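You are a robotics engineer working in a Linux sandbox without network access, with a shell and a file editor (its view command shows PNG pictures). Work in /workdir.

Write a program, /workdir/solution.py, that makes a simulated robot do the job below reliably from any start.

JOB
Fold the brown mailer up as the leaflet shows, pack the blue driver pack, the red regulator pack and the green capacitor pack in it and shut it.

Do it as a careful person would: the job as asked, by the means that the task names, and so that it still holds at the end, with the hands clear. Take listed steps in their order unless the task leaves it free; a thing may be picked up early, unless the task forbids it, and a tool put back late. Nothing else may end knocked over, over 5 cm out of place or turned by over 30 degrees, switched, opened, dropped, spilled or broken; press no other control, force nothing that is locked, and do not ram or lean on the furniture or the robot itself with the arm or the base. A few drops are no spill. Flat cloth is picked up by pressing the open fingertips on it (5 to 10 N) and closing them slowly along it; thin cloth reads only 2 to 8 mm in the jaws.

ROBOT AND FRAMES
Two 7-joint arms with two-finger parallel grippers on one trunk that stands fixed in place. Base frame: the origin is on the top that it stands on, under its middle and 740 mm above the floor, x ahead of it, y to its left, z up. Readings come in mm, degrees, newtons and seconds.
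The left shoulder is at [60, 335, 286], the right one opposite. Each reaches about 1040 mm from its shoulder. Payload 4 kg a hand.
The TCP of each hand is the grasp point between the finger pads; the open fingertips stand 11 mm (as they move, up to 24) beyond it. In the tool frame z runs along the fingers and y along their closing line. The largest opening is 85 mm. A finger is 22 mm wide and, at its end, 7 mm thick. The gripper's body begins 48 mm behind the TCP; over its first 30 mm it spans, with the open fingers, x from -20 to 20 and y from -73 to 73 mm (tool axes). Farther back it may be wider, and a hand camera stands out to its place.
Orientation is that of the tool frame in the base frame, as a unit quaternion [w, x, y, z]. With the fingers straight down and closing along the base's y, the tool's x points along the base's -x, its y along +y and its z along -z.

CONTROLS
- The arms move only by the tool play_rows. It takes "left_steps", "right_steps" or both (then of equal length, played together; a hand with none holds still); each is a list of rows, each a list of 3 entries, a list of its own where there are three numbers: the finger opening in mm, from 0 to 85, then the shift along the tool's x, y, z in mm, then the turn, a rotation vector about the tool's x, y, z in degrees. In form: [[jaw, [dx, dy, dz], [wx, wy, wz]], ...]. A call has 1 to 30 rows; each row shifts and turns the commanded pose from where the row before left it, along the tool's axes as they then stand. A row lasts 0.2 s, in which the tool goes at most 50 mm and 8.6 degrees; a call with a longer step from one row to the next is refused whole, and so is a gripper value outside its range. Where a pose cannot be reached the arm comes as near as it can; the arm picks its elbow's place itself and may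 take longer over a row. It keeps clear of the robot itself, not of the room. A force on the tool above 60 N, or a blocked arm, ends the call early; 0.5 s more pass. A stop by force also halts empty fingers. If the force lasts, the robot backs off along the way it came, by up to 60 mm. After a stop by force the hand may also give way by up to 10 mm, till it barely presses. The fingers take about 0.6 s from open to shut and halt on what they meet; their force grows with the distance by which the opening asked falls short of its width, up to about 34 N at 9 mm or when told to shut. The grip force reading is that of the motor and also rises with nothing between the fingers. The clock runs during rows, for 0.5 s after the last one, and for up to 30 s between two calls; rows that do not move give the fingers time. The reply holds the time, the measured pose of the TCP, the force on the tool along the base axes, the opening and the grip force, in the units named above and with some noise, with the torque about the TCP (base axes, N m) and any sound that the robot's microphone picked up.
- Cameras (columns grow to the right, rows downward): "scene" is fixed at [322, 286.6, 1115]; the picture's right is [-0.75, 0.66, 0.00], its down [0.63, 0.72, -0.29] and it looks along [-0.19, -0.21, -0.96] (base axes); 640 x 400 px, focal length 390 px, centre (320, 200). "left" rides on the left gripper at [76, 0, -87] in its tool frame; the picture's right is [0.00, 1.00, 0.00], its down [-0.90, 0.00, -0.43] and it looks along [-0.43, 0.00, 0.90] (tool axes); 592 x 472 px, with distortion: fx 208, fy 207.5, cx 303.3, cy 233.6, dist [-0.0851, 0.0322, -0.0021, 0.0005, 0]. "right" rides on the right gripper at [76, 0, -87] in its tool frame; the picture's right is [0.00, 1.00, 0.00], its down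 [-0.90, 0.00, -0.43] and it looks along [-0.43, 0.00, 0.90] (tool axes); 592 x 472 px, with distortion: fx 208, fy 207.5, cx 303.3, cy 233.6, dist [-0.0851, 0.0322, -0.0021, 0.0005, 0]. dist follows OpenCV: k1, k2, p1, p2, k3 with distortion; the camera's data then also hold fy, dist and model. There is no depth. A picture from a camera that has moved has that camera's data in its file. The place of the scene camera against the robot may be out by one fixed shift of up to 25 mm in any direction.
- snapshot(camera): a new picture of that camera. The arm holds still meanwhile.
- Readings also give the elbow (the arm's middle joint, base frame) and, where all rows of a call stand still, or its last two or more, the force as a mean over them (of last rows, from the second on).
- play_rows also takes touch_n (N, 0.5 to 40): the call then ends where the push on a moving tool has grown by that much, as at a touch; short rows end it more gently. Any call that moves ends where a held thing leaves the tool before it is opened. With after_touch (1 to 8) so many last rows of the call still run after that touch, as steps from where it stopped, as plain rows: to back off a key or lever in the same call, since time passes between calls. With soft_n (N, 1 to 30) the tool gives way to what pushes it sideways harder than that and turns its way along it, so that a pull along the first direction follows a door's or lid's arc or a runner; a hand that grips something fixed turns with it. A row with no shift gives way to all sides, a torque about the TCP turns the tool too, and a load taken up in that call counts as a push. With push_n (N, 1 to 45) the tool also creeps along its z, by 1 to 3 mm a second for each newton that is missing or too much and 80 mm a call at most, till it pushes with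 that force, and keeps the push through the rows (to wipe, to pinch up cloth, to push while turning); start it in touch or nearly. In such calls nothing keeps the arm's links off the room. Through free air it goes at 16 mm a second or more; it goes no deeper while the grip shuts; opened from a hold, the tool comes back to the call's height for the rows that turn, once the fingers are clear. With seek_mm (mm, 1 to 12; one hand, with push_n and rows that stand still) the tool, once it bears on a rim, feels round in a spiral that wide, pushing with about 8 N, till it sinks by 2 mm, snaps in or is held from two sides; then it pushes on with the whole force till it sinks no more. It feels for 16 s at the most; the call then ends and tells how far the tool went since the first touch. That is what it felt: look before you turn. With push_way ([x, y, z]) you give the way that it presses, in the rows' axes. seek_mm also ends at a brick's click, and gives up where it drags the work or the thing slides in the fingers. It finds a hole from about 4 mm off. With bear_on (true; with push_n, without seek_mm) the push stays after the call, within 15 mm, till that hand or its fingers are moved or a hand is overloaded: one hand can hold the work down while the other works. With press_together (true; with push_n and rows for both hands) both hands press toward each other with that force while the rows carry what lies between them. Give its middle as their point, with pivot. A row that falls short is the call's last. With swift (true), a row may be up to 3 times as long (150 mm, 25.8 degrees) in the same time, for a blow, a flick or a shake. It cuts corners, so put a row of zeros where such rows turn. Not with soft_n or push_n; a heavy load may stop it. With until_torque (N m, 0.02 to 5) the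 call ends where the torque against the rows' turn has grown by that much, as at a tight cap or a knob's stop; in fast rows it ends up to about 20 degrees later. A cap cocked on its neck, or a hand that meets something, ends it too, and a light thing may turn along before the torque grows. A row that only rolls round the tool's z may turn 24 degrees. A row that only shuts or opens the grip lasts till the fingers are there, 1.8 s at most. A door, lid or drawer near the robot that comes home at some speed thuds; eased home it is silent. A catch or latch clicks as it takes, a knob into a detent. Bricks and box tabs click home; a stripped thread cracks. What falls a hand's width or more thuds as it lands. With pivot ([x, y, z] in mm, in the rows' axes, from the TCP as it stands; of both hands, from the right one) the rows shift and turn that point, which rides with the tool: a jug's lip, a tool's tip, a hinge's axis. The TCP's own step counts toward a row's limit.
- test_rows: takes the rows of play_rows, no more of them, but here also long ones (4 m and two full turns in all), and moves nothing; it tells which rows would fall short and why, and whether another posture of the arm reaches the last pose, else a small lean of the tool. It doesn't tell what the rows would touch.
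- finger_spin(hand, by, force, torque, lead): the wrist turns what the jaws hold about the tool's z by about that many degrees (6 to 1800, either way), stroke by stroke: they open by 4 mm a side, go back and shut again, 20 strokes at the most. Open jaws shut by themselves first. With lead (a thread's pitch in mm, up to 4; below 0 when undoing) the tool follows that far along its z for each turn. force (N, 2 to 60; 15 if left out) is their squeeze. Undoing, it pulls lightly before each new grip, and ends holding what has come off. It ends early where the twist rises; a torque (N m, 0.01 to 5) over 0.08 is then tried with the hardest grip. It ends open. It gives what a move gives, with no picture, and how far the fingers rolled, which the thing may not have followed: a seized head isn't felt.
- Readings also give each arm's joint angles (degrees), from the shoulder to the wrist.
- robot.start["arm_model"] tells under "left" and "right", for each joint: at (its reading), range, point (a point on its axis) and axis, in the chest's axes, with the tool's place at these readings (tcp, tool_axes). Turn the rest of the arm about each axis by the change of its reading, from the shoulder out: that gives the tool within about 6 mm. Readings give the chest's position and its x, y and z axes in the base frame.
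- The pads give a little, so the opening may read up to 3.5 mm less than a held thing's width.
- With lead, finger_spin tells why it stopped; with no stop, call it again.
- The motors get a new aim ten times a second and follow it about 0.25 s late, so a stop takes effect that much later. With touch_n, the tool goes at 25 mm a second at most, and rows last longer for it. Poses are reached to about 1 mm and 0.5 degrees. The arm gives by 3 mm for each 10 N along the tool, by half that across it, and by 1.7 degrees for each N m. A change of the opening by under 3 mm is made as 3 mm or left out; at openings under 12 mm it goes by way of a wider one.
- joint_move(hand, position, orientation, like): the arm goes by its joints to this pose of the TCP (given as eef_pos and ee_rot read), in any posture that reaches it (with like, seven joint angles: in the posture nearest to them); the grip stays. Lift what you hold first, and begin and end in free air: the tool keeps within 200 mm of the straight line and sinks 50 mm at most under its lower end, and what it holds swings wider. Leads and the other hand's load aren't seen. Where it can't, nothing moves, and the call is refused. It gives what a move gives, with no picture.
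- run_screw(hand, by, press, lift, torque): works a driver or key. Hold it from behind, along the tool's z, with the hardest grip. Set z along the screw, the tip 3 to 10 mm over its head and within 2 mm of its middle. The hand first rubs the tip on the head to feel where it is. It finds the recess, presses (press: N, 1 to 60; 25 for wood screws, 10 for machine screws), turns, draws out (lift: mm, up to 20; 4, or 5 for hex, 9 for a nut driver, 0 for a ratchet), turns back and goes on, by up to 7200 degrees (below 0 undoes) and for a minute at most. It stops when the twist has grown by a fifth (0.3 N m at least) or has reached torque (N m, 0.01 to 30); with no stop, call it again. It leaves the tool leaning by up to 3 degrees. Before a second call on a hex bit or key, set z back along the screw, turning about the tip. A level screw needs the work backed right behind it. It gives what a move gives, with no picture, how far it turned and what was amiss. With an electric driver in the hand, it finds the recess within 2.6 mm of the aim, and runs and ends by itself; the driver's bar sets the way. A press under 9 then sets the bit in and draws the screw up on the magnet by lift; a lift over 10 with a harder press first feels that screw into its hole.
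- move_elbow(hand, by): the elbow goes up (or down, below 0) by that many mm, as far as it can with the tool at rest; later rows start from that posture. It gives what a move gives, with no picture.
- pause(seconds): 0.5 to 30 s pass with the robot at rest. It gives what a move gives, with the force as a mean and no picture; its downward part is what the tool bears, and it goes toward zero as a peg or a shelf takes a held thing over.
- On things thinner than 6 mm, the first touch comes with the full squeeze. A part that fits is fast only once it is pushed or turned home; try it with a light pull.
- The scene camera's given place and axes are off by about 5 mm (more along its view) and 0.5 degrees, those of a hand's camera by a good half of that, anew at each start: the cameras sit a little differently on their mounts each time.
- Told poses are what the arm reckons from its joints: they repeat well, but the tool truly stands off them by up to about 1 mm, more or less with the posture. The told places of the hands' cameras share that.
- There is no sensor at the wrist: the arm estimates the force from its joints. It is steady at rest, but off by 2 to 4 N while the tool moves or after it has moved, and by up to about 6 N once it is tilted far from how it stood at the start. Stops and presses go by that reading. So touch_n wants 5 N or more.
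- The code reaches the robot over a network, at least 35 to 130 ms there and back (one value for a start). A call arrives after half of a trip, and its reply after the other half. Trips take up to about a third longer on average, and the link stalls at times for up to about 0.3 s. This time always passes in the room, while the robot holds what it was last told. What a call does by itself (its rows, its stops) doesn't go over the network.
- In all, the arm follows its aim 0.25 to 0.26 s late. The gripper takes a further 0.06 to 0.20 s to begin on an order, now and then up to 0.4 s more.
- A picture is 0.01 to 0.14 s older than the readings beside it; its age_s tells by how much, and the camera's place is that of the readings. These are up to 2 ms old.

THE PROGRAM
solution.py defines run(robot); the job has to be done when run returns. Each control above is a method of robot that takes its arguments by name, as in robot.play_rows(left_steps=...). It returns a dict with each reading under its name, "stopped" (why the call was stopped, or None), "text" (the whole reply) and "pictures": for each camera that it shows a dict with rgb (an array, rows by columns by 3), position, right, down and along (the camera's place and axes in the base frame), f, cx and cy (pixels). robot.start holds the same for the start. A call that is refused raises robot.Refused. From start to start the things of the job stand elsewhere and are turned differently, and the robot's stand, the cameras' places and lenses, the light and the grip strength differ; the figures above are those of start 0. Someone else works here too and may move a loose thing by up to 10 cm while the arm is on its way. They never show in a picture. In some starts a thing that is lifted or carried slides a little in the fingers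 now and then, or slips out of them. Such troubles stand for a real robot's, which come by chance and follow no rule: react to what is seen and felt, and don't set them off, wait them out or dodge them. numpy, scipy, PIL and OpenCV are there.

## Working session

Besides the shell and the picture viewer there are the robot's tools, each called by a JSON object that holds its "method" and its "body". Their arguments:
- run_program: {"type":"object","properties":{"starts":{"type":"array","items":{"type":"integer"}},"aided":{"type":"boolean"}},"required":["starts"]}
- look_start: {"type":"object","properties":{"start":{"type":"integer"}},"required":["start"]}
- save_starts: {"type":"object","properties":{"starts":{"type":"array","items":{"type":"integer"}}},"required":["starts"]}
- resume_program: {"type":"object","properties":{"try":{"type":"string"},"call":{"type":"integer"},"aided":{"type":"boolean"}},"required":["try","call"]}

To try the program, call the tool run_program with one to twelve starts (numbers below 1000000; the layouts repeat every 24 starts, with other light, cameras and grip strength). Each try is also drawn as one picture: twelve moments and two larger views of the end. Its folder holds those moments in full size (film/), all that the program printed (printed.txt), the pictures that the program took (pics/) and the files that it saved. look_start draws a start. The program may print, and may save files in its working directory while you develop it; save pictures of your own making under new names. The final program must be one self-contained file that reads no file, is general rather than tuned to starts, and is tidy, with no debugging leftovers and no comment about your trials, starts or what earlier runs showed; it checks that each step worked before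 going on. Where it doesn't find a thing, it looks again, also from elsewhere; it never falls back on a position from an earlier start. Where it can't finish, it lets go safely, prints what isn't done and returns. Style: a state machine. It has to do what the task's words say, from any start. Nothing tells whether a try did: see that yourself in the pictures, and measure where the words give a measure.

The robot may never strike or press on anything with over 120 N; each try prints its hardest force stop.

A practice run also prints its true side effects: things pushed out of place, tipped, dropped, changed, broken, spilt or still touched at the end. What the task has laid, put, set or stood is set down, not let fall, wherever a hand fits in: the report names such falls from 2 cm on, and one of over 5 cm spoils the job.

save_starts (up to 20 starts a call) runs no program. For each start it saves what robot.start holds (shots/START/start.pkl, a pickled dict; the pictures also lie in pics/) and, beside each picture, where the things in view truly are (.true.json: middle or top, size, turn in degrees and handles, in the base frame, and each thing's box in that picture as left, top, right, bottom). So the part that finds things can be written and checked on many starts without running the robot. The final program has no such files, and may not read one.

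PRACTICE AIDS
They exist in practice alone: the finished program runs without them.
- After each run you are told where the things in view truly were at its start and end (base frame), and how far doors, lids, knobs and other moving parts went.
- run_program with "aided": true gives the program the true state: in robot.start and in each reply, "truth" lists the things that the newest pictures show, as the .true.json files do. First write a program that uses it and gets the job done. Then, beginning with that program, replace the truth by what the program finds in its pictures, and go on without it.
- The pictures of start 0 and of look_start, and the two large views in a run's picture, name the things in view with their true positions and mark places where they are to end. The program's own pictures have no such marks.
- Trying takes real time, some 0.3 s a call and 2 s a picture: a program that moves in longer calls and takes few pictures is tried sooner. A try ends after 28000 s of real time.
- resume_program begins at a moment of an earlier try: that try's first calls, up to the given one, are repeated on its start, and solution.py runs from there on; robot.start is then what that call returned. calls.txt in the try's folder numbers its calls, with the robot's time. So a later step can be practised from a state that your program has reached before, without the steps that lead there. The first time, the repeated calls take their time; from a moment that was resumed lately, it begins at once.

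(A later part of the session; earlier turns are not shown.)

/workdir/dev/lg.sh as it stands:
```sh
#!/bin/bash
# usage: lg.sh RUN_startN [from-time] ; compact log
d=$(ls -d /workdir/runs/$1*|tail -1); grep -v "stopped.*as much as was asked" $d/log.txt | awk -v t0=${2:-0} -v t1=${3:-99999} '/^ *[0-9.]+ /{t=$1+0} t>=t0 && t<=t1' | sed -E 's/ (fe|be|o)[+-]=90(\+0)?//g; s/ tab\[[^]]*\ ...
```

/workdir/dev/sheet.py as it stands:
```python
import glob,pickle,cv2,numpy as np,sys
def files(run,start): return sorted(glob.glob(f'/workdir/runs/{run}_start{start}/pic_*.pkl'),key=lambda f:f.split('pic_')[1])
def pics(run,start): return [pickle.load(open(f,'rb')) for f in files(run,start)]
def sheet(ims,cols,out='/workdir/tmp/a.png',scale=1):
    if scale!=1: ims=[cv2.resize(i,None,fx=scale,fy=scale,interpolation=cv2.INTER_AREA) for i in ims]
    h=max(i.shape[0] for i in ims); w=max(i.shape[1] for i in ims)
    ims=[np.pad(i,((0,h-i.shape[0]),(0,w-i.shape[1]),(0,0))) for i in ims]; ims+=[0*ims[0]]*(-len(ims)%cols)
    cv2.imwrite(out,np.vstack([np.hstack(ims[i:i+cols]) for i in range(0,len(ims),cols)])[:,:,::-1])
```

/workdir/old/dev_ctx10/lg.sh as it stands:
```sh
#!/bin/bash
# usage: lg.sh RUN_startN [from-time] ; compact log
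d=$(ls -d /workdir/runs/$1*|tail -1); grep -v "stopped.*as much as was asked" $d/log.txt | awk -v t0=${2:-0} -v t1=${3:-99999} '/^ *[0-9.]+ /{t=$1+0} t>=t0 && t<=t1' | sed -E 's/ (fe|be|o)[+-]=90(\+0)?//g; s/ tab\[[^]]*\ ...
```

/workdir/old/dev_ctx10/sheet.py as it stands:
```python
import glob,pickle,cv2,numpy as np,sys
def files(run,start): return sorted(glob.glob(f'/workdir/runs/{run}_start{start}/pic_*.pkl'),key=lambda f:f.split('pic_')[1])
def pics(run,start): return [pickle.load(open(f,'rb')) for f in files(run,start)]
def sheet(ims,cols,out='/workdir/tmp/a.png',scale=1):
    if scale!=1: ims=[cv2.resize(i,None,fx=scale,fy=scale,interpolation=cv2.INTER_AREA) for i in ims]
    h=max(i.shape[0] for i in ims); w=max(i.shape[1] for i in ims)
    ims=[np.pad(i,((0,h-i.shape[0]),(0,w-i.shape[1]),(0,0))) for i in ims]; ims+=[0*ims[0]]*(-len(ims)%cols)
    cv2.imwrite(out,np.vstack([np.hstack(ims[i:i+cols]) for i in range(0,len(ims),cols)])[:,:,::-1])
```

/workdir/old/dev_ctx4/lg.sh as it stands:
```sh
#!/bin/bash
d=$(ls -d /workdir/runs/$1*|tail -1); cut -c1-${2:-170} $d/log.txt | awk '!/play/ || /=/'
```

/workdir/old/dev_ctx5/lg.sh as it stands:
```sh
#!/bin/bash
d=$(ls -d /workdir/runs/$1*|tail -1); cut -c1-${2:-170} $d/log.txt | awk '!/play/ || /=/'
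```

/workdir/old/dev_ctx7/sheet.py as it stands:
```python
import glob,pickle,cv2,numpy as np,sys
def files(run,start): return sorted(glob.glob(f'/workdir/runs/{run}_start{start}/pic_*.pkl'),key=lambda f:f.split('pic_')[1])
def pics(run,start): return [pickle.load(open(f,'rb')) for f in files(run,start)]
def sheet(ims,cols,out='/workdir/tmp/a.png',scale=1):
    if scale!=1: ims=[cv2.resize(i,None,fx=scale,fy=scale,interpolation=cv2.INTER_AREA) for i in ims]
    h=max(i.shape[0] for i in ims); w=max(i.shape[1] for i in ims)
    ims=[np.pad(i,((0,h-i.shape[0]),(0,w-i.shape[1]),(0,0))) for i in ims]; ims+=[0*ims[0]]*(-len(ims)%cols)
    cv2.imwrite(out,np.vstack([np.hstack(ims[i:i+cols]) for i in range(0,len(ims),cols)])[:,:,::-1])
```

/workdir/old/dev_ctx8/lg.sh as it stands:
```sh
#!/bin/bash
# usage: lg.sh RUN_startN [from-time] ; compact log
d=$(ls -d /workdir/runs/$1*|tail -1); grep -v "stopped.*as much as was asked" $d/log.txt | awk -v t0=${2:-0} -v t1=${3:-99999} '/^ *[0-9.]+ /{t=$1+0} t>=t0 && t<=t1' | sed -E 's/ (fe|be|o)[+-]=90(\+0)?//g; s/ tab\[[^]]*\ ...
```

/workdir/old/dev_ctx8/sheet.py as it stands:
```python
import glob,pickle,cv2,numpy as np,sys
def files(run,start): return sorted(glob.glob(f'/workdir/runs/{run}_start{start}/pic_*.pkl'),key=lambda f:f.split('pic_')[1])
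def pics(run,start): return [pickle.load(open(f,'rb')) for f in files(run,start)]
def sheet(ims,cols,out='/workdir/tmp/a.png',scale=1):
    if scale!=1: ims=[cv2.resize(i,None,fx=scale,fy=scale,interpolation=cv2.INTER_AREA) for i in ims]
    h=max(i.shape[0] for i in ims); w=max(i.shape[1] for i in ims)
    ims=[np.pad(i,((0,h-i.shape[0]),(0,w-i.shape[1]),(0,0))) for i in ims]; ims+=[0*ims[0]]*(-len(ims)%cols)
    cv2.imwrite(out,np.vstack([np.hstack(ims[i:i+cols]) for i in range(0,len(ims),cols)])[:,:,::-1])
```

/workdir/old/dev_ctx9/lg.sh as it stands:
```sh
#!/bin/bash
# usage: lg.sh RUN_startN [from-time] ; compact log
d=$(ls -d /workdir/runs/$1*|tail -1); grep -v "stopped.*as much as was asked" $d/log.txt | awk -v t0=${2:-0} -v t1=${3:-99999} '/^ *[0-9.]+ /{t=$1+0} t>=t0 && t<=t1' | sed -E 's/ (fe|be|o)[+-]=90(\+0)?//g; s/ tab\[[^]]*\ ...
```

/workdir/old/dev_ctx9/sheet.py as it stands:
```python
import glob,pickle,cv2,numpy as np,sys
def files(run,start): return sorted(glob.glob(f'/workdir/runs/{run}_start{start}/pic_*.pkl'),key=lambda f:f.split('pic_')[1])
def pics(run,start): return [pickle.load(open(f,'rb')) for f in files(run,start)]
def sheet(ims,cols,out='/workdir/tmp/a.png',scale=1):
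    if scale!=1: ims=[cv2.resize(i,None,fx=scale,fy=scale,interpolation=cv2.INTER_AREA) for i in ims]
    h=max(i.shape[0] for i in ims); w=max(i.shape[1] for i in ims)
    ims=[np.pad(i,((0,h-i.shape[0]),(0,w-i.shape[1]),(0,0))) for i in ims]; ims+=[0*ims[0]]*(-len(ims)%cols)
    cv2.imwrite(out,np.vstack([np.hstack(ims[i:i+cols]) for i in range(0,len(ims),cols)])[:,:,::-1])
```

```bash
cd /workdir && dev/lg.sh 056_start169 | head -60; grep -n "red\|pick" runs/056_start169/calls.txt | head; ls runs/056_start169/film | head -20
```

```text
  0.0 == survey  |133,-49,2 y-87 t0| 
   survey (+0.3 +0.5 -0.1) red(+0.4 +0.4 -0.3) green(-0.9 +0.5 +0.1) blue(-0.7 +1.5 +0.8) far 640.0
 46.5 == make_room  |133,-49,2 y-87 t0| 
   pick 73 blue left awk 58 w 40.0 (+1.3 -1.5 +36.8) > (+2.2 -2.4 +36.7) w39.5
 87.6 == make_room  |133,-49,2 y-87 t0| 
   plan 2s: ('way 6 by right', [(['left', 'right'], '(313.3, -148.5, 362.9)')], ['red', 'red'])
   pick 104 red right awk 10 w 46.0 (+28.4 +17.4 +14.7) > (+28.6 +15.8 +14.5) w0.0
!! Trouble with the front wall: the fingers do not have the red pack
103.7 == recover R[266 190 32] F[-0 -1 1] g0 |133,-49,2 y-87 t0| 
   inspect 2 views 0s (+0.9 +0.5 -0.1) sup0.99/482  red(+28.6 +15.8 +14.5)
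!! Trouble with the front wall: the red pack is not to be seen
178.0 == recover  |133,-49,2 y-87 t0| 
   inspect 2 views 0s (+0.8 +0.8 -0.1) sup0.98/482  red(+28.6 +15.8 +14.5)
!! Trouble with the front wall: the red pack is not to be seen
244.2 == recover  |133,-49,2 y-87 t0| 
   inspect 2 views 0s (+0.9 +0.9 -0.1) sup0.99/481  red(+28.6 +15.8 +14.5)
!! Trouble with the front wall: the red pack is not to be seen
309.4 == recover  |133,-49,2 y-87 t0| 
   inspect 2 views 0s (+1.0 +0.8 -0.1) sup0.99/483  red(+28.6 +15.8 +14.5)
!! Trouble with the front wall: the red pack is not to be seen
365.9 == recover  |133,-49,2 y-87 t0| 
   inspect 2 views 0s (+0.8 +0.8 -0.1) sup0.99/482  red(+28.6 +15.8 +14.5)
!! Trouble with the front wall: the red pack is not to be seen
430.7 == recover  |133,-49,2 y-87 t0| 
   inspect 2 views 0s (+0.9 +0.9 -0.1) sup0.99/483  red(+28.6 +15.8 +14.5)
!! Trouble with the front wall: the red pack is not to be seen
too many troubles
496.5 == end recover  |133,-49,2 y-87 t0| 
mem 507 MB cpu 20
00_0s.png
01_26s.png
02_46s.png
03_83s.png
04_111s.png
05_149s.png
06_178s.png
07_223s.png
08_269s.png
09_337s.png
10_398s.png
11_497s.png
```

```bash
cd /workdir && cat dev/f_ops.py
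```

```text
# ---------------------------------------------------------------- hand paths, in the mailer's frame

CLEAR_HEIGHT = 330.0
SQUARE = 88.5
FRONT_CREASE, BACK_CREASE = vec(0, -HALF_WIDTH, CARD / 2), vec(0, HALF_WIDTH, CARD / 2)


class Way:
    """One way to do a step: the stages of the working hand's path, the other hand's holds and the angles that
    these set, the points that need the table under them, and the take of a pack that needs room."""

    def __init__(self, stages, holds=(), held=(), feet=(), take=None):
        self.stages, self.holds, self.held, self.feet, self.take = stages, holds, dict(held), feet, take
        self.work = [pose for stage in stages for pose in stage]


def way_up(pose):
    """Straight up till the hand is over the mailer, then on to the clear height, turning upright."""
    righted = Rotation.align_vectors([-EZ], [pose.axes[:, 2]])[0].as_matrix() @ pose.axes
    return [pose.raised(200), Pose(pose.raised(CLEAR_HEIGHT).at, righted, pose.jaw)]


def from_above(path):
    return [*way_up(path[0])[::-1], *path, *way_up(path[-1])]


def corner_at(point, axes, corner=(0, 0), jaw=0.0, rows=1):
    """The pose that puts a point of the fingertips (x and y in the tool's frame) at `point`."""
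    return Pose(np.asarray(point, float) - axes @ vec(*corner, tip_reach(jaw)), axes, jaw, rows)


class Crease:
    """A crease lying on the table, with the fingertip poses for raising the panel beyond it."""

    def __init__(self, point, out):
        self.point, self.out = vec(*point, 0), vec(*out, 0)

    def tip(self, far, high, tilt, rows=1):
        """Shut fingers leaning outward, their leading edge so far out from the crease and so high."""
        axes = lean(self.out, tilt) @ upright(self.out)
        return corner_at(self.point + far * self.out + high * EZ, axes, (-FINGER_HALF_WIDTH, 0), rows=rows)

    def behind(self, radius, angle, tilt, rows=1):
        """The leading edge on the outer face of the panel when that stands at `angle`."""
        return self.tip(radius * cos(angle) + CARD / 2 * sin(angle),
                        CARD / 2 + radius * sin(angle) - CARD / 2 * cos(angle), tilt, rows)


def press(point, axes, depth):
    """Comes down on the card with shut fingers and bears on it."""
    return [tip_at(point + lift * EZ, axes, toward=(-EZ,), rows=rows) for lift, rows in ((80, 1), (7, 1), (-depth, 3))]


def pinch(shut, jaw):
    return [shut.back(75, jaw), shut.moved(jaw=jaw), shut.moved(rows=4)]


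def front_pinches(height, jaw):
    """The ways to take the standing front wall by its faces, each under (x, camera side, lean)."""
    choices = [(s * x, s * camera, s * tilt) for s in (1, -1)
               for x, camera, tilt in ((45, -1, 20), (45, 1, 20), (25, 1, 0), (25, -1, 30))]
    return {(x, camera, tilt): pinch(corner_at((x, -HALF_WIDTH, height), lean(EX, tilt) @ upright(camera * EX))
                                     .swung(EX, FRONT_CREASE, 90 - SQUARE), jaw)
            for x, camera, tilt in choices}


DEEP_PINCHES, SHALLOW_PINCHES = front_pinches(14, 45), front_pinches(52, 32)


def cages():
    """Pairs of paths that each slide a fingertip into a nook of the flat blank, so that the two carry it;
    the firmest come first."""
    nooks = {"wing": ((172, 138), (124, 132)), "flap": ((125, 275), (95, 246.5)), "ear": ((188, -94), (162, -68.5))}

    def slide(name, side, camera, tilt):
        start, end = (vec(side * x, y, 0) for x, y in nooks[name])
        return [tip_at(point + z * EZ, lean(-side * EX, tilt) @ upright(camera * EX), toward=(-EZ,), rows=rows)
                for point, z, rows in ((start, 70, 1), (start, 7, 1), (start, -2, 2), (end, -2, 6))]

    slides = {key: slide(*key) for key in product(nooks, (1, -1), (1, -1), (0, 12))}
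    pairs = [(a, b) for a in slides for b in slides if a[1] != b[1] and "wing" in (a[0], b[0]) and 0 in (a[3], b[3])]
    return [(slides[a], slides[b]) for a, b in sorted(pairs, key=lambda pair: (pair[0][0] != pair[1][0], pair[0][3] + pair[1][3]))]


CAGES = cages()


def pushing(angles, name, x, y, axes, top=None, rows=1):
    """Shut fingers against the outer face of a panel, the middle of their tips level with the panel's
    point (x, y). `top` is the y of a free edge that the fingers cross."""
    frame, shift = panel_frames(angles)[name]
    corners = tip_corners(axes, 0.0) @ frame
    middle = corners.mean(0)
    corners = corners - middle
    if top is not None:
        shaft = -axes[:, 2] @ frame
        corners = np.vstack([corners, corners + np.outer((top - y - corners[:, 1]) / shaft[1], shaft)])
    return Pose(frame @ (vec(x, y, -corners[:, 2].max()) - middle) + shift, axes, 0.0, rows)


def front_wall_ways(angles, floor):
    """Lifts the wall's edge by friction, gets under it, and folds it so far over that it springs back upright."""
    ways = []
    for s in (1, -1):
        crease = Crease((-25 * s, -HALF_WIDTH), (0, -1))
        lift = [crease.tip(74, 25, 0), crease.tip(74, 8, 0), crease.tip(74, floor, 0, 2), crease.tip(74, floor, 0),
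                crease.tip(58, floor, 0, 3), crease.tip(58, floor, 0, 4),
                *[crease.behind(58, a, 0) for a in (5, 12, 20, 28, 36, 45)], crease.behind(58, 45, 0, 12),
                crease.behind(80, 45, 0)]
        fold = [crease.tip(85, 20, 25), crease.tip(80, 9, 25), crease.tip(62, 9, 25)]
        fold += [crease.behind(52, a, tilt) for a, tilt in ((20, 25), (30, 30), (45, 35), (60, 35), (75, 35), (90, 35),
                                                            (105, 35), (120, 32), (135, 28), (147, 24), (159, 22))]
        leave = [fold[-1].kept(7.5), *[crease.behind(52, a, 30) for a in (135, 120, 105, 90, 70)], crease.tip(45, 70, 30)]
        stages = [(lift if angles["front"] < 15 else []) + fold + leave]
        for toward, tilt, camera in ((45, 15, 0), (45, 15, 90), (45, 15, 180), (0, 25, 0), (0, 25, 90), (0, 13, 90)):
            axes = lean(vec(s * cos(toward), sin(toward), 0), tilt) @ upright((s * cos(camera), sin(camera)))
            ways.append(Way(stages, [press(vec(20 * s, 42, CARD), axes, 14)], feet=[(20 * s, 42), (0, -30)]))
    return ways


def tipped(pose, side, degrees):
    """The pose of a hand that holds the mailer once that is tipped up at one side."""
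    return pose.swung(EY, vec(-side * HALF_LENGTH, 0, 0), -degrees * side)


def back_wall_ways():
    """Tips the blank sideways to get under the flap, raises lid and wall together, then comes in
    low behind the wall and folds that over."""
    ways = []
    hold = press(vec(0, -10, CARD), lean(-EY, 17) @ upright(-EY), 11)
    for side in (1, -1):
        crease = Crease((42 * side, HALF_WIDTH), (0, 1))
        under = [crease.tip(265, 50, 38), crease.tip(265, 15, 38), crease.tip(228, 15, 38)]
        fold = [crease.behind(*step) for step in ((224, 5, 38), (220, 15, 38), (218, 30, 40), (216, 45, 45), (216, 60, 45),
                                                  (216, 75, 45), (216, 90, 45), (216, 102, 45), (216, 102, 45, 12),
                                                  (216, 80, 50), (216, 60, 55), (200, 35, 55))]
        low = [crease.behind(*step) for step in ((55, 55, 55), (55, 70, 55), (52, 85, 50), (52, 100, 45), (52, 115, 40),
                                                 (52, 128, 35), (52, 138, 30))]
        fold += [crease.tip(90, 48, 55), *low, low[-1].kept(7.5), *low[-2::-1], crease.tip(90, 40, 55), crease.tip(190, 60, 55)]
        for (x, _, _), grip in DEEP_PINCHES.items():
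            if x * side > 0:
                ways.append(Way([under, fold], [grip, [tipped(grip[-1], side, 12)], hold], feet=[(0, -50), (0, 30)]))
    return ways


def ear_path(angles, wall, side):
    """Swings an ear round its crease from behind, far enough for it to spring back square."""
    if wall == "back":
        steps = ((0, 36, 40, 5), (30, 32, 40, 8), (60, 28, 38, 10), (90, 22, 35, 12), (120, 20, 30, 14),
                 (140, 20, 27, 15), (157, 20, 25, 15))
    else:
        steps = [(a, 38, 15, ahead) for a, ahead in ((-35, 5), (0, 5), (30, 3), (60, 0), (90, 0), (120, 0), (140, 0), (155, 0))]
    way, out, name = (1 if wall == "back" else -1), side * EX, (wall + " ear", side)
    sweep = [pushing({**angles, name: angle}, name, side * (EAR_CREASE + 38), way * (HALF_WIDTH + high),
                     lean(out, tilt) @ lean(-EY, ahead) @ upright(out), top=way * (HALF_WIDTH + 62))
             for angle, high, tilt, ahead in steps]
    first, last = sweep[0].moved((0, 14 * way, 0)), sweep[-4].moved(15 * out)
    return [first.back(70), first, *sweep, sweep[-1].kept(4.5), *sweep[-2:-5:-1], last, last.back(70)]


def ear_ways(angles, side, walls):
    angles = {**angles, "front": SQUARE}
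    stages = [ear_path(angles, wall, side) for wall in walls]
    return [Way([[path[0].moved((0, 0, 50)), *path] for path in stages], [grip])
            for (x, _, tilt), grip in DEEP_PINCHES.items() if x * side < 0 and tilt != 0]


def roll_pose(side, x, z, tilt, jaw, back=True, rows=1):
    """The tip of the finger nearer the middle at (x, z), by its back or by its pad."""
    axes = lean(side * EX, tilt) @ upright(-EY)
    inner = -np.sign(side * axes[0, 1])
    return corner_at((side * x, -8, z), axes, (0, inner * (jaw / 2 + FINGER_THICKNESS * back)), jaw, rows)


def roll_stages(angles, side):
    """Gets under the inner wall, carries it up and over, pinches it against the outer wall, and presses
    the tabs home. A side that is partly rolled already is taken up from where it stands."""
    under = [roll_pose(side, x, z, 40, 0) for x, z in ((265, 60), (262, 10), (222, 10))]
    up = [roll_pose(side, 98 + r * cos(a), 1.5 + r * sin(a), tilt, jaw) for a, r, tilt, jaw in
          ((12, 122, 40, 0), (25, 120, 40, 0), (40, 119, 40, 0), (55, 118, 38, 30), (70, 117, 34, 60),
           (85, 116, 30, 60), (100, 114, 28, 60))]
    over = [roll_pose(side, 93 - 50 * sin(a), 68 + 50 * cos(a), tilt, jaw, rows=2) for a, tilt, jaw in
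            ((40, 28, 60), (60, 28, 60), (80, 25, 58), (100, 20, 52))]
    down = [roll_pose(side, x, z, tilt, jaw, False, 3) for x, z, tilt, jaw in
            ((52, 45, 14, 50), (51, 31, 8, 51), (60, 18, 3, 41), (72, 11, 0, 28), (82, 10, 0, 18))]
    shut = corner_at((side * 94.5, -8, 10), upright(-EY), rows=5)
    seat = [shut.moved(jaw=15, rows=3), shut, shut.moved(jaw=6, rows=6), shut.moved((0, 0, -8), 6, 4),
            shut.moved((0, 0, -8), 6, 3), shut.moved((0, 0, -6), 15, 4)]
    home = [shut.moved(jaw=26, rows=2), shut.moved((0, 0, 74), 26)]
    home += [shut.moved((0, 14, z - 10), rows=rows) for z, rows in ((84, 4), (74, 1), (62, 4), (62, 4), (84, 2))]
    if angles["inner", side] == 90:
        return [[roll_pose(side, 58, z, 3, 52, False) for z in (120, 45)], down[2:], seat, home]
    if angles["outer", side] > 25:
        beside = [over[1].moved((side * x, 0, z), rows=rows) for x, z, rows in ((80, 70, 1), (80, -8, 1), (35, -8, 4))]
        return [beside[:2], beside[2:] + over[1:] + down, seat, home]
    return [under, up + over + down, seat, home]


def side_ways(angles, side):
    """The first side is rolled with the back wall held square by its far ear, the second by the front wall."""
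    stages, feet = roll_stages(angles, side), [(85 * side, 0), (-85 * side, 10)]
    if angles["inner", -side] == 90:
        return [Way(stages, [grip, [tipped(grip[-1], side, 8)]], feet=feet)
                for (x, _, tilt), grip in DEEP_PINCHES.items() if x * side < 0 and tilt != 0]
    ways = []
    for ahead in (20, 30):
        shut = corner_at((-side * EAR_CREASE, 28, 30), lean(-EY, ahead) @ upright(-EY))
        rise = [shut.swung(EX, BACK_CREASE, a - 90, 2) for a in np.linspace(angles["back"], SQUARE + 2, 5)]
        ways.append(Way(stages, [pinch(rise[0], 40) + rise[1:], [tipped(rise[-1], side, 8)]], {"back": 90.0}, feet))
    return ways


class Grasp:
    """A way to hold a pack across its width or by its ends, in the pack's frame. The hand leans along the pads
    (tilt) and a little across them (cant); where it comes in askew, the shutting fingers turn the pack straight."""

    def __init__(self, name, camera, tilt, by_ends=False, cant=0, skew=0):
        self.name, self.width = name, PACKS[name][0 if by_ends else 1]
        self.awkwardness = abs(tilt) + abs(cant) + abs(skew)
        axes = turn(EZ, 90 * by_ends) @ lean(EY, cant) @ lean(EX, tilt) @ upright(camera * EX)
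        self.shut = tip_at(vec(0, 0, 3 if cant else 8), axes, self.width, toward=(-EZ,)).moved(jaw=0, rows=4)
        wide = min(85, self.width + 30 + abs(skew))
        self.take = Place(0, 0, skew).poses([self.shut.moved((0, 0, 70), wide), self.shut.moved(jaw=wide), self.shut])

    def put(self, place, height):
        """Down from above and away again, with the pack's underside coming to rest at `height`."""
        down = place.poses([self.shut.moved((0, 0, height))])[0]
        return [down.moved((0, 0, 100 - height)), down, down.moved(jaw=self.width + 10, rows=4),
                down.moved((0, 0, 100 - height), self.width + 10)]


def grasps(name, tilts, **how):
    return [Grasp(name, camera, tilt, **how) for tilt in tilts for camera in (1, -1)]


def grasp_kinds(name):
    """All grasps of a pack in groups, the surest first."""
    yield grasps(name, ALL_TILTS)
    if PACKS[name][0] < 80:
        yield grasps(name, ALL_TILTS, by_ends=True)
    yield [grasp for cant in (14, -14) for grasp in grasps(name, ALL_TILTS, cant=cant)]
    for tilts, skews in ((PACKING_TILTS, (20, -20)), (PACKING_TILTS, (38, -38)), (STEEP_TILTS, (20, -20, 38, -38))):
        yield [grasp for skew in skews for grasp in grasps(name, tilts, skew=skew)]


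PACKING_TILTS, STEEP_TILTS = (0, 20, -20, 33, -33), (45, -45, 55, -55)
ALL_TILTS = (*PACKING_TILTS, 10, -10, *STEEP_TILTS)
BERTHS = {"red": (-33, 7, 90, CARD), "green": (28, 7, 90, CARD), "blue": (0, -8, 0, CARD + 22)}


def packing_ways(take):
    """Red and green lie across the box and blue along it on top of them; the hand keeps off the lid."""
    x, y, yaw, height = BERTHS[take.grasp.name]
    ways = []
    for berth in (Place(x, y, yaw), Place(x, y, yaw + 180)):
        path = take.grasp.put(berth, height)
        camera, _, fingers = path[0].axes.T
        if fingers[1] > -0.01 and (camera[1] < 0.1 or fingers[1] > 0.3):
            ways.append(Way([path], feet=[(x, y)], take=take))
    return ways


def with_panel(angles, name, path):
    """Poses given on the flat blank, carried along with one of its panels."""
    axes, shift = panel_frames(angles)[name]
    return [Pose(axes @ pose.at + shift, axes @ pose.axes, pose.jaw, pose.rows) for pose in path]


def edgewise(side, slope, camera):
    """Tool axes for straddling the flat blank from one side of its far end."""
    z, x = vec(-side * cos(slope), -sin(slope), 0), camera * vec(-side * sin(slope), cos(slope), 0)
    return np.column_stack([x, np.cross(z, x), z])


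def far_pinches(side):
    return [grip for (x, _, tilt), grip in SHALLOW_PINCHES.items() if x * side < 0 and tilt != 0]


def flap_ways(angles):
    """Takes the tuck flap by a corner and turns it round its crease."""
    ways = []
    for side, slope, camera in product((1, -1), (20, 45), (1, -1)):
        shut = corner_at((58 * side, 275, CARD / 2), edgewise(side, slope, camera))
        take = with_panel(angles, "flap", pinch(shut, 45))
        over, back = ([with_panel({**angles, "flap": a}, "flap", [shut])[0] for a in np.linspace(start, end, count)[1:]]
                      for start, end, count in ((angles["flap"], 116, 13), (116, 70, 6)))
        opened = back[-1].moved(jaw=35, rows=4)
        stages = [take, [*over, over[-1].kept(5), *back, opened, opened.back(75)]]
        ways += [Way(stages, [grip]) for grip in far_pinches(side)]
    return ways


def wing_ways(angles, side, fold):
    """One finger swings the wing round its crease, and squeezes it toward the other, which is behind the lid."""
    ways = []
    for slope, camera in product((30, 45), (1, -1)):
        axes = edgewise(side, slope, camera)

        def at(angle, jaw=None, rows=1, radius=44):
            out, normal = vec(side * cos(angle), 0, sin(angle)), vec(-side * sin(angle), 0, cos(angle))
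            point = vec(side * WING_CREASE, 180, CARD / 2) + radius * out - CARD / 2 * normal
            jaw = point[2] if jaw is None else jaw
            edge = np.sign(axes[2, 1]) * (jaw / 2 + FINGER_THICKNESS * (angle < 90))
            return corner_at(point, axes, (camera * FINGER_HALF_WIDTH, edge), jaw, rows)

        sweep = [at(a, 66, 2, radius) for a, radius in ((-20, 52), (0, 50), (20, 53), (40, 55), (60, 55), (80, 52), (100, 48))]
        sweep += [at(115, 52, 2, 46), at(130, 40, 2)]
        squeeze = [at(fold - 8, rows=2), at(fold, rows=2), at(fold, rows=33)]
        leave = [at(130, 40, 2), at(115, 50, 2), at(100, 60, 2), at(75, 60, 2)]
        path = with_panel(angles, "lid", [sweep[0].back(60), *sweep, *squeeze, *leave, leave[-1].back(60)])
        ways += [Way([path], [grip]) for grip in far_pinches(side)]
    return ways


def lid_pose(angles, camera, lid, tilt, jaw, short=44, rows=1):
    """One fingertip on the lid, so far short of the flap's crease, and the other ahead of it."""
    axes = lean(EY, tilt) @ upright(camera * EX)
    point = on_panel({**angles, "lid": lid}, "lid", 0, 241 - short, 0)
    return corner_at(point, axes, (0, np.sign(axes[1, 1]) * jaw / 2), jaw, rows)


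def wedge_pose(angles, camera, lid, flap):
    """One fingertip on the lid and one on the flap, which sets both their angles."""
    angles = {**angles, "lid": lid, "flap": flap}
    chord = on_panel(angles, "flap", 0, 241 + 36, 0) - on_panel(angles, "lid", 0, 241 - 44, 0)
    return lid_pose(angles, camera, lid, np.degrees(np.arctan2(chord[2], -chord[1])), np.linalg.norm(chord), rows=3)


def lid_ways(angles):
    """Brings the lid down with the flap held in behind the front wall, while the other hand bears on a side wall."""
    ways = []
    for side in (1, -1):
        camera = -side
        push = [lid_pose(angles, camera, lid, 27, 85, 17) for lid in np.linspace(min(angles["lid"] - 6, 20), 36, 5)]
        push.append(lid_pose(angles, camera, 36, 27, 85, rows=2))
        tuck = [wedge_pose(angles, camera, lid, flap) for lid, flap in
                ((37, 68), (41, 84), (45, 99), (49, 112), (53, 124), (59, 126), (65, 126))]
        shut = [lid_pose(angles, camera, lid, tilt, tuck[-1].jaw, rows=3) for lid, tilt in ((72, -14), (78, -7), (84, -2), (90, 0))]
        stages = [[push[0].back(60), *push], tuck, shut]
        for tilt in (24, 28):
            axes = lean(side * EX, tilt) @ upright(side * EX)
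            hold = [corner_at((side * 99.5, -8, 70 + lift), axes, (-2, 0), 66, rows) for lift, rows in ((60, 1), (7, 1), (-12, 3))]
            ways.append(Way(stages, [hold], feet=[(side * 80, -8)]))
    return ways
```

```bash
cd /workdir && cat tmp/v.py; ls runs/056_start169/*.pkl | head -40; sed -n 40,75p runs/056_start169/calls.txt | cut -c1-220
```

```text
import sys,pickle,glob; sys.path.insert(0,'/workdir/dev')
from sheet import *
import cv2
run=sys.argv[1]; ims=[]
for t in sys.argv[2:]:
    if t.startswith('f'): ims.append(cv2.resize(cv2.imread(glob.glob(f'runs/{run}/film/{t[1:]}*')[0])[:,:,::-1],(592,472))); continue
    p=pickle.load(open(sorted(glob.glob(f'runs/{run}/pic_{t}*'))[0],'rb')); ims.append(p['pic']['rgb'])
sheet(ims,3 if len(ims)!=4 else 2,scale=0.8)
runs/056_start169/pic_0005.2_left.pkl
runs/056_start169/pic_0007.6_left.pkl
runs/056_start169/pic_0009.9_left.pkl
runs/056_start169/pic_0012.2_left.pkl
runs/056_start169/pic_0015.0_right.pkl
runs/056_start169/pic_0017.5_right.pkl
runs/056_start169/pic_0019.9_right.pkl
runs/056_start169/pic_0022.2_right.pkl
runs/056_start169/pic_0025.9_left.pkl
runs/056_start169/pic_0028.3_left.pkl
runs/056_start169/pic_0030.6_left.pkl
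runs/056_start169/pic_0033.1_left.pkl
runs/056_start169/pic_0039.5_right.pkl
runs/056_start169/pic_0041.8_right.pkl
runs/056_start169/pic_0044.1_right.pkl
runs/056_start169/pic_0046.5_right.pkl
runs/056_start169/pic_0069.2_left.pkl
runs/056_start169/pic_0099.9_right.pkl
runs/056_start169/pic_0124.4_left.pkl
runs/056_start169/pic_0126.3_right.pkl
runs/056_start169/pic_0131.9_left.pkl
runs/056_start169/pic_0131.9_right.pkl
runs/056_start169/pic_0137.3_left.pkl
runs/056_start169/pic_0139.7_left.pkl
runs/056_start169/pic_0142.0_left.pkl
runs/056_start169/pic_0144.3_left.pkl
runs/056_start169/pic_0148.6_right.pkl
runs/056_start169/pic_0150.9_right.pkl
runs/056_start169/pic_0153.2_right.pkl
runs/056_start169/pic_0155.5_right.pkl
runs/056_start169/pic_0157.9_left.pkl
runs/056_start169/pic_0160.2_left.pkl
runs/056_start169/pic_0162.4_left.pkl
runs/056_start169/pic_0164.6_left.pkl
runs/056_start169/pic_0171.1_right.pkl
runs/056_start169/pic_0173.4_right.pkl
runs/056_start169/pic_0175.6_right.pkl
runs/056_start169/pic_0178.0_right.pkl
runs/056_start169/pic_0185.6_left.pkl
runs/056_start169/pic_0185.6_right.pkl
40 74.5 s play_rows
41 74.7 s test_rows
42 77.3 s play_rows
43 78.1 s play_rows
44 83.2 s play_rows
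45 85.8 s play_rows
46 87.6 s play_rows
47 96.8 s joint_move
48 96.9 s test_rows
49 98.5 s play_rows
50 99.9 s play_rows
51 100.0 s snapshot
52 103.7 s play_rows
53 106.3 s play_rows
54 111.4 s joint_move
55 122.8 s joint_move
56 124.4 s play_rows
57 124.5 s snapshot
58 126.3 s play_rows
59 126.4 s snapshot
60 129.0 s joint_move
61 131.9 s joint_move
62 132.0 s snapshot
63 132.1 s snapshot
64 137.3 s joint_move
65 137.4 s snapshot
66 139.7 s play_rows
67 139.8 s snapshot
68 142.0 s play_rows
69 142.1 s snapshot
70 144.3 s play_rows
71 144.4 s snapshot
72 148.6 s joint_move
73 148.6 s snapshot
74 150.9 s play_rows
75 151.0 s snapshot
```

```bash
cd /workdir && python3 tmp/v.py 056_start169 0017.5 0099.9 0126.3 0131.9_right f04 f05 && cat dev/e_vision.py
```

```text
# ---------------------------------------------------------------- seeing

MOUNT_DOUBT = vec(2.5, 2.5, 2.5, 0.3, 0.3, 0.3)
POST_BALLS = np.array([(0, 0, z, 55 if z < 100 else 32) for z in range(20, 700, 30)]
                      + [(60, 330 * side, z, 52) for side in (1, -1) for z in range(20, 330, 40)], float)


def gripper_balls(pose, laden):
    """Balls (x, y, z, radius) that cover a hand's fingers, and its load."""
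    fingers = [(0, side * (pose.jaw / 2 + y), tip_reach(pose.jaw) - z, radius)
               for side in (1, -1) for y, z, radius in ((4, 9, 16), (5, 23, 17), (12, 41, 24))]
    balls = np.array(fingers + [(0, y, -65, 31) for y in range(-56, 57, 28)] + [(0, 0, 12, 56)] * laden)
    return np.column_stack([pose.at + balls[:, :3] @ pose.axes.T, balls[:, 3]])


def ramp(values, start, end):
    return np.clip((values - start) / (end - start), 0, 1)


def tints(rgb):
    """Red and blue against green, on a scale that shade does not change."""
    logs = np.log(np.float32(rgb) + 6)
    return logs[..., ::2] - logs[..., 1:2]


# How much a pixel looks like each thing, by its red and blue tints against the table's.
LIKENESS = {
    "table": lambda r, b: ramp(np.hypot(r, b), 0.15, 0.07),
    "floor": lambda r, b: ramp(b - r, -0.12, -0.04) * ramp(b, 0.08, 0.15),
    "card": lambda r, b: ramp(r, 0.08, 0.32) * ramp(b, 0.12, 0.0),
    "pack": lambda r, b: ramp(np.hypot(r, b), 0.05, 0.2) * ramp(np.hypot(r - 0.39, b + 0.09), 0.05, 0.2),
    "red": lambda r, b: ramp(r, 0.35, 0.65) * ramp(b, -0.1, 0.0),
    "green": lambda r, b: ramp(r + b, -0.08, -0.28) * ramp(r, 0.15, 0.0),
    "pale green": lambda r, b: ramp(r, 0.2, 0.08) * ramp(r + b, 0.25, 0.1),
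    "blue": lambda r, b: ramp(b - r, 0.1, 0.3) * ramp(b, 0.15, 0.3),
}


class Camera:
    """What the survey finds out about a hand's camera: how it sits off its given place, and the table's tints."""

    def __init__(self):
        self.mount, self.table = np.zeros(6), None

    def balance(self, views):
        red, blue = np.vstack([view.tints[view.clear] for view in views]).T
        green = (red < -0.1) & (red + blue < -0.28)
        self.table = np.float32([np.median(red[green]), np.median(blue[green])])


class View:
    """One picture, halved if it is taken from close by; what the balls (x, y, z, radius) hide is left out."""

    def __init__(self, picture, camera, balls):
        scale = 0.5 if picture["position"][2] < 290 else 1.0
        rgb = cv2.resize(np.float32(picture["rgb"]), None, fx=scale, fy=scale, interpolation=cv2.INTER_AREA)
        self.camera, self.images, self.dimmest = camera, {"rgb": rgb}, 20 * scale
        self.tints = cv2.GaussianBlur(tints(rgb), (3, 3), 0.6)
        self.given = np.array(picture["position"], float), np.array([picture[k] for k in ("right", "down", "along")], float)
        self.focal, self.centre = scale * vec(picture["f"], picture["fy"]), scale * (vec(picture["cx"], picture["cy"]) + 0.5) - 0.5
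        self.dist = np.array(picture["dist"], float)
        rows, columns = self.tints.shape[:2]
        pixels = np.stack(np.meshgrid(np.arange(1.5, columns, 4), np.arange(1.5, rows, 4)), -1)
        rays = cv2.undistortPoints(((pixels - self.centre) / self.focal).reshape(-1, 1, 2), np.eye(3), self.dist)[:, 0]
        rays = np.column_stack([rays, np.ones(len(rays))])
        centres = (balls[:, :3] - self.given[0]) @ self.given[1].T
        ahead = np.maximum(rays / np.linalg.norm(rays, axis=1, keepdims=True) @ centres.T, 0)
        clear = (dot(centres, centres) - ahead ** 2 > balls[:, 3] ** 2).all(1)
        self.clear = clear.reshape(pixels.shape[:2]).repeat(4, 0).repeat(4, 1)[:rows, :columns]

    def frame(self):
        (origin, axes), mount = self.given, self.camera.mount
        return origin + mount[:3] @ axes, cv2.Rodrigues(np.radians(mount[3:]))[0] @ axes

    def project(self, points):
        origin, axes = self.frame()
        x, y, z = np.moveaxis((points - origin.astype(points.dtype)) @ axes.T.astype(points.dtype), -1, 0)
        x, y = (np.clip(t / np.maximum(z, 1), -2.5, 2.5) for t in (x, y))
        (k1, k2, p1, p2, k3), square = self.dist.tolist(), x * x + y * y
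        scale = 1 + square * (k1 + square * (k2 + square * k3)) + 2 * (p1 * y + p2 * x)
        return np.stack([x * scale + p2 * square, y * scale + p1 * square], -1) * self.focal + self.centre

    def image(self, kind):
        """The picture, or its likeness to a kind of thing; that is not a number where the view is hidden."""
        if kind not in self.images:
            likeness = LIKENESS[kind](*np.moveaxis(self.tints - self.camera.table, -1, 0))
            self.images[kind] = np.float32(np.where(self.clear & (self.images["rgb"][..., 1] > self.dimmest), likeness, np.nan))
        return self.images[kind]

    def sample(self, kind, pixels):
        flat = np.float32(pixels).reshape(-1, 2)
        padded = np.pad(flat, ((0, 1000 - len(flat) % 1000), (0, 0))).reshape(-1, 1000, 2)
        values = cv2.remap(self.image(kind), padded, None, cv2.INTER_LINEAR, borderValue=np.nan)
        return values.reshape(-1, *values.shape[2:])[:len(flat)].reshape(*pixels.shape[:-1], *values.shape[2:])


def seen_as(kind, views, points):
    """For each view, how much the points look like that kind of thing."""
    return np.array([view.sample(kind, view.project(np.float32(points))) for view in views])


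def mean_seen(values, axis, unseen=0.0):
    known = np.isfinite(values)
    return (np.where(known, values, 0).sum(axis) + 0.2 * unseen) / (known.sum(axis) + 0.2)


class Body:
    """A thing folded from flat panels, with points along all their edges. `colour` tells it from other things
    and `kind` from its background; `core` are points that lie on it however it is turned."""

    def __init__(self, panels, kind, colour, core, step):
        self.panels, self.kind, self.colour, self.core, self.step = panels, kind, colour, np.array(core, float), step
        self.sheet, rows = np.full((700, 700), 255, np.uint8), []
        for index, (_, _, _, outline) in enumerate(panels.values()):
            corners = np.array(outline, float)
            cv2.fillPoly(self.sheet, [np.int32(np.rint(corners[:, ::-1])) + 350], index)
            sense = np.sign(cv2.contourArea(np.float32(corners), oriented=True))
            for a, b in zip(corners, np.roll(corners, -1, 0)):
                count, out = round(np.linalg.norm(b - a) / step), sense * np.cross(unit([*(b - a), 0]), EZ)
                rows += [[index, *(a + (i + 0.5) / count * (b - a)), CARD / 2, *out] for i in range(count)]
        rows = np.array(rows)
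        self.panel, self.points, self.out = rows[:, 0].astype(int), rows[:, 1:4], rows[:, 4:]


class Figure:
    """A body at a place and with its creases at given angles."""

    def __init__(self, body, place, angles):
        self.body, self.place, self.angles = body, place, angles
        axes, shifts = zip(*panel_frames(angles, body.panels).values())
        self.axes, self.shifts = place.axes @ np.array(axes), place.to_base(shifts)
        self.points = np.einsum("nij,nj->ni", self.axes[body.panel], body.points) + self.shifts[body.panel]
        self.out = np.einsum("nij,nj->ni", self.axes[body.panel], body.out)
        self.normals = self.axes[body.panel, :, 2]

    def cast(self, origin, points):
        """The distance from `origin` to the first panel on the way to each point, and that panel's number."""
        rays = (points - origin) / np.linalg.norm(points - origin, axis=1, keepdims=True) @ self.axes
        start = (origin - self.shifts)[:, None] @ self.axes
        depth = (CARD / 2 - start[..., 2]) / np.where(np.abs(rays[..., 2]) > 1e-6, rays[..., 2], 1e-6)
        i, j = (np.clip(start[..., k] + depth * rays[..., k] + 350.5, 0, 699).astype(int) for k in (0, 1))
        depth[self.body.sheet[i, j] != np.arange(len(depth))[:, None]] = np.inf
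        return depth.min(0), depth.argmin(0)

    def cover(self, view):
        """The pixels within the figure that look like it, less those that do not."""
        mask = np.zeros(view.clear.shape, np.uint8)
        for pixels in np.split(view.project(self.points), np.flatnonzero(np.diff(self.body.panel)) + 1):
            cv2.fillPoly(mask, [np.int32(8 * pixels)], 1, shift=3)
        return np.nansum(2 * view.image(self.body.kind)[mask > 0] - 1)

    def score(self, views, reach=1.5):
        """How well the pictures bear the figure out: what speaks for it less what speaks against."""
        return sum(Edges(self, view, reach).score() + 0.03 * self.cover(view) for view in views)

    def support(self, views):
        """The share of its outline that the pictures show where it should be, and how much of it is in sight."""
        edges = [Edges(self, view, 2.0) for view in views]
        found = np.concatenate([e.strength[e.outline] for e in edges])
        return (found > 0.3).sum() / (len(found) + 1e-9), len(found)

    def borne_out(self, views, share):
        found, count = self.support(views)
        return found >= share and count >= 25

    def colourful(self, views):
        """Whether its colour shows on it."""
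        points = (self.points - 2 * self.body.step * self.out)[self.points[:, 2] >= self.points[:, 2].max() - 0.1]
        return mean_seen(seen_as(self.body.colour, views, points), None) > 0.15


class Edges:
    """The edges of a figure that one view should show, each matched with the likeliest edge in the
    picture within `reach` pixels. Edges between two of its own panels count less than its outline."""

    def __init__(self, figure, view, reach):
        origin, self.view = view.frame()[0], view
        far = np.linalg.norm(figure.points - origin, axis=1)
        sight = (figure.points - origin) / far[:, None]
        facing = dot(figure.normals, sight)
        across = figure.out * np.abs(facing)[:, None] - figure.normals * (dot(figure.out, sight) * np.sign(facing))[:, None]
        across /= np.linalg.norm(across, axis=1, keepdims=True) + 1e-9
        rim = across * (CARD / 2 * np.abs(dot(figure.normals, across)))[:, None]
        beyond, neighbour = figure.cast(origin, figure.points + rim + across * (2 * far / view.focal[0])[:, None])
        rim = np.where(np.isinf(beyond)[:, None], rim, -CARD / 2 * np.sign(facing)[:, None] * figure.normals)
        kept = np.flatnonzero((figure.cast(origin, figure.points - 1.5 * figure.out)[1] == figure.body.panel) & (beyond > far - 10)
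                              & ((beyond > far + 10) | (np.abs(dot(figure.axes[neighbour, :, 2], figure.normals)) < 0.8)))
        points = figure.points[kept] + rim[kept]
        pixels = view.project(points)
        along = view.project(points + np.cross(figure.normals, figure.out)[kept]) - pixels
        ways = along[:, ::-1] * (1, -1) / (np.linalg.norm(along, axis=1, keepdims=True) + 1e-9)
        ways *= np.sign(((view.project(points + across[kept]) - pixels) * ways).sum(1, keepdims=True))
        offsets = np.arange(-reach - 2, reach + 2.1, 0.5)
        lines = pixels[:, None] + offsets[:, None] * ways[:, None]
        like = view.sample(figure.body.kind, lines)
        seen = np.isfinite(like).all(1)
        like, rgb, outline = like[seen], view.sample("rgb", lines[seen]), np.isinf(beyond[kept[seen]])
        step = rgb[:, 4:-2] - rgb[:, 2:-4]
        contrast = np.sqrt(dot(step, step)) / (rgb[:, 3:-3].mean(2) + 40)
        if figure.body is MAILER:
            redness = rgb[outline, :, 0] - rgb[outline, :, 1]
            contrast[outline] = (redness[:, 1:-5] - redness[:, 5:-1]) / 70
        likely = np.where(outline[:, None], ramp(like[:, :-6] - like[:, 6:], 0, 0.6), like[:, :-6])
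        response = contrast * likely
        peak = 1 + (response[:, 1:-1] * (1 - 0.5 * (offsets[4:-4] / reach) ** 2)).argmax(1)
        low, mid, high = (contrast[np.arange(len(peak)), peak + k] for k in (-1, 0, 1))
        self.offset = offsets[peak + 3] + 0.5 * np.clip((high - low) / np.maximum(2 * (2 * mid - low - high), 1e-3), -1, 1)
        self.strength = ramp(mid, 0.03, 0.18) * likely[np.arange(len(peak)), peak]
        self.index, self.rim, self.ways, self.outline = kept[seen], rim[kept[seen]], ways[seen], outline
        self.pixels = pixels[seen] + self.offset[:, None] * self.ways
        self.reach, self.worth = reach, np.where(outline, 1.0, 0.4)

    def score(self):
        return self.worth @ (self.strength * (1 - 0.3 * (self.offset / self.reach) ** 2) - 0.4)

    def misses(self, figure):
        return ((self.view.project(figure.points[self.index] + self.rim) - self.pixels) * self.ways).sum(1)


def fitted(figure, views, doubts, cameras=(), reaches=(6, 4, 3, 2, 2), place_doubt=10.0):
    """Moves a figure onto the edges in the pictures. `doubts` says by how many degrees each of the creases that
    may change could be off; the mounts of `cameras` are fitted along with it."""
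    def figure_of(values):
        for camera, mount in zip(cameras, values[3 + len(doubts):].reshape(-1, 6)):
            camera.mount = mount
        return Figure(figure.body, Place(*values[:3]), {**figure.angles, **dict(zip(doubts, values[3:]))})

    def misses(values):
        moved = figure_of(values)
        return np.concatenate([e.misses(moved) for e in edges])

    values = start = np.concatenate([[figure.place.x, figure.place.y, figure.place.yaw],
                                     [figure.angles[name] for name in doubts], *[camera.mount for camera in cameras]])
    doubt = np.concatenate([place_doubt * vec(1, 1, 0.6), list(doubts.values()), *[MOUNT_DOUBT for _ in cameras]])
    for reach in reaches:
        moved = figure_of(values)
        edges = [Edges(moved, view, reach) for view in views]
        miss, trust = misses(values), np.concatenate([e.strength * e.worth ** 2 for e in edges])
        slopes = np.column_stack([(misses(values + step) - miss) / 0.05 for step in 0.05 * np.eye(len(values))])
        change = np.zeros(len(values))
        for _ in range(4):
            weighted = slopes.T * trust / (1 + ((miss + slopes @ change) / (0.35 * reach)) ** 2)
            change = -np.linalg.solve(weighted @ slopes + np.diag(doubt ** -2), weighted @ miss + (values - start) / doubt ** 2)
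        values = values + change
    return figure_of(values)


def located(figure, views, centres, turns):
    """The figure at the best of these centres and turns, fitted to the pictures."""
    body, local = figure.body, Figure(figure.body, Place(0, 0, 0), figure.angles)
    inside, outside = local.points - 2 * body.step * local.out, local.points + 3 * body.step * local.out
    outside = outside[cKDTree(np.vstack([local.points, inside])[:, :2]).query(outside[:, :2])[0] > 2.8 * body.step]
    inside, outside = (points[::len(points) // 70 + 1] for points in (inside, outside))
    centres = centres[np.argsort(-mean_seen(seen_as(body.colour, views, centres[:, None] + body.core), (0, 2)))[:250]]
    sites = Sites([(x, y, yaw) for x, y, _ in centres for yaw in turns])
    worth = (mean_seen(mean_seen(seen_as(body.colour, views, sites.points(inside)), 0, 0.3), 1)
             - 0.6 * mean_seen(mean_seen(seen_as(body.kind, views, sites.points(outside)), 0, 0.3), 1))
    figures = []
    for _ in range(5):
        row = sites.rows[worth.argmax()]
        figures.append(fitted(Figure(body, Place(*row), figure.angles), views, {}, reaches=(8, 6, 4, 3, 2)))
        worth[(np.abs(sites.rows[:, :2] - row[:2]).max(1) < 25) & (np.abs(wrap(sites.rows[:, 2] - row[2])) < 25)] = -1
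    return max(figures, key=lambda found: found.score(views, 2.0))


def loose_creases(angles):
    """The creases that have been bent and are not held square by a rolled side wall."""
    rolled = [side for side in (1, -1) if angles["inner", side] == 90]
    held = [*product(("front ear", "back ear", *SIDE_PANELS), rolled), *["front"] * (len(rolled) == 2)]
    return [name for name, angle in angles.items() if angle != 0 and name not in held]


def squared(angles):
    """The angles with those that a rolled side wall fixes set square."""
    rolled = [side for side in (1, -1) if angles["outer", side] > 80 and sum(angles[name, side] for name in SIDE_PANELS) > 255]
    return {**angles, **dict.fromkeys(product(("front ear", "back ear", *SIDE_PANELS), rolled), 90.0)}


def unfolded(figure, views, outcomes):
    """The mailer after a step. Each outcome is a guess at the creases that the step bends, the first being the
    hoped one; they are tried over their whole range, though leaving the hope takes some evidence."""
    def bent(trial, angles):
        return Figure(MAILER, trial.place, {**trial.angles, **angles})

    def worth(trial, reach):
        doubt = sum(min(abs(trial.angles[name] - angle) / 5, 5) for name, angle in outcomes[0].items())
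        return trial.score(views, reach) - doubt + 5 * min(trial.points[:, 2].min() + 3, 0)

    figures = []
    for outcome in outcomes:
        trial = fitted(bent(figure, outcome), views, {}, reaches=(6, 4), place_doubt=1.0)
        loose = loose_creases({**trial.angles, **{name: angle or 1 for name, angle in outcome.items()}})
        for name in 2 * [name for name in outcome if name in loose and name[0] not in SIDE_PANELS]:
            trial = max((bent(trial, {name: angle}) for angle in range(-40, 126, 5)), key=lambda t: worth(t, 3.0))
        doubts = {name: 8.0 if name in outcome else 3.0 for name in loose}
        figures.append(fitted(trial, views, doubts, reaches=(4, 3, 2, 2)))
    return max(figures, key=lambda trial: worth(trial, 1.5))


MAILER = Body(PANELS, "card", "card", [(r * cos(a), r * sin(a), CARD) for a in range(0, 360, 30) for r in (50, 115)], 7)
CARTONS = {name: Body(carton_panels(size), "pack", name, [(12 * cos(a), 12 * sin(a), size[2]) for a in range(0, 360, 90)], 4)
           for name, size in PACKS.items()}


def pack_figure(name, place):
    return Figure(CARTONS[name], place, dict.fromkeys(CARTONS[name].panels, 90.0))
```

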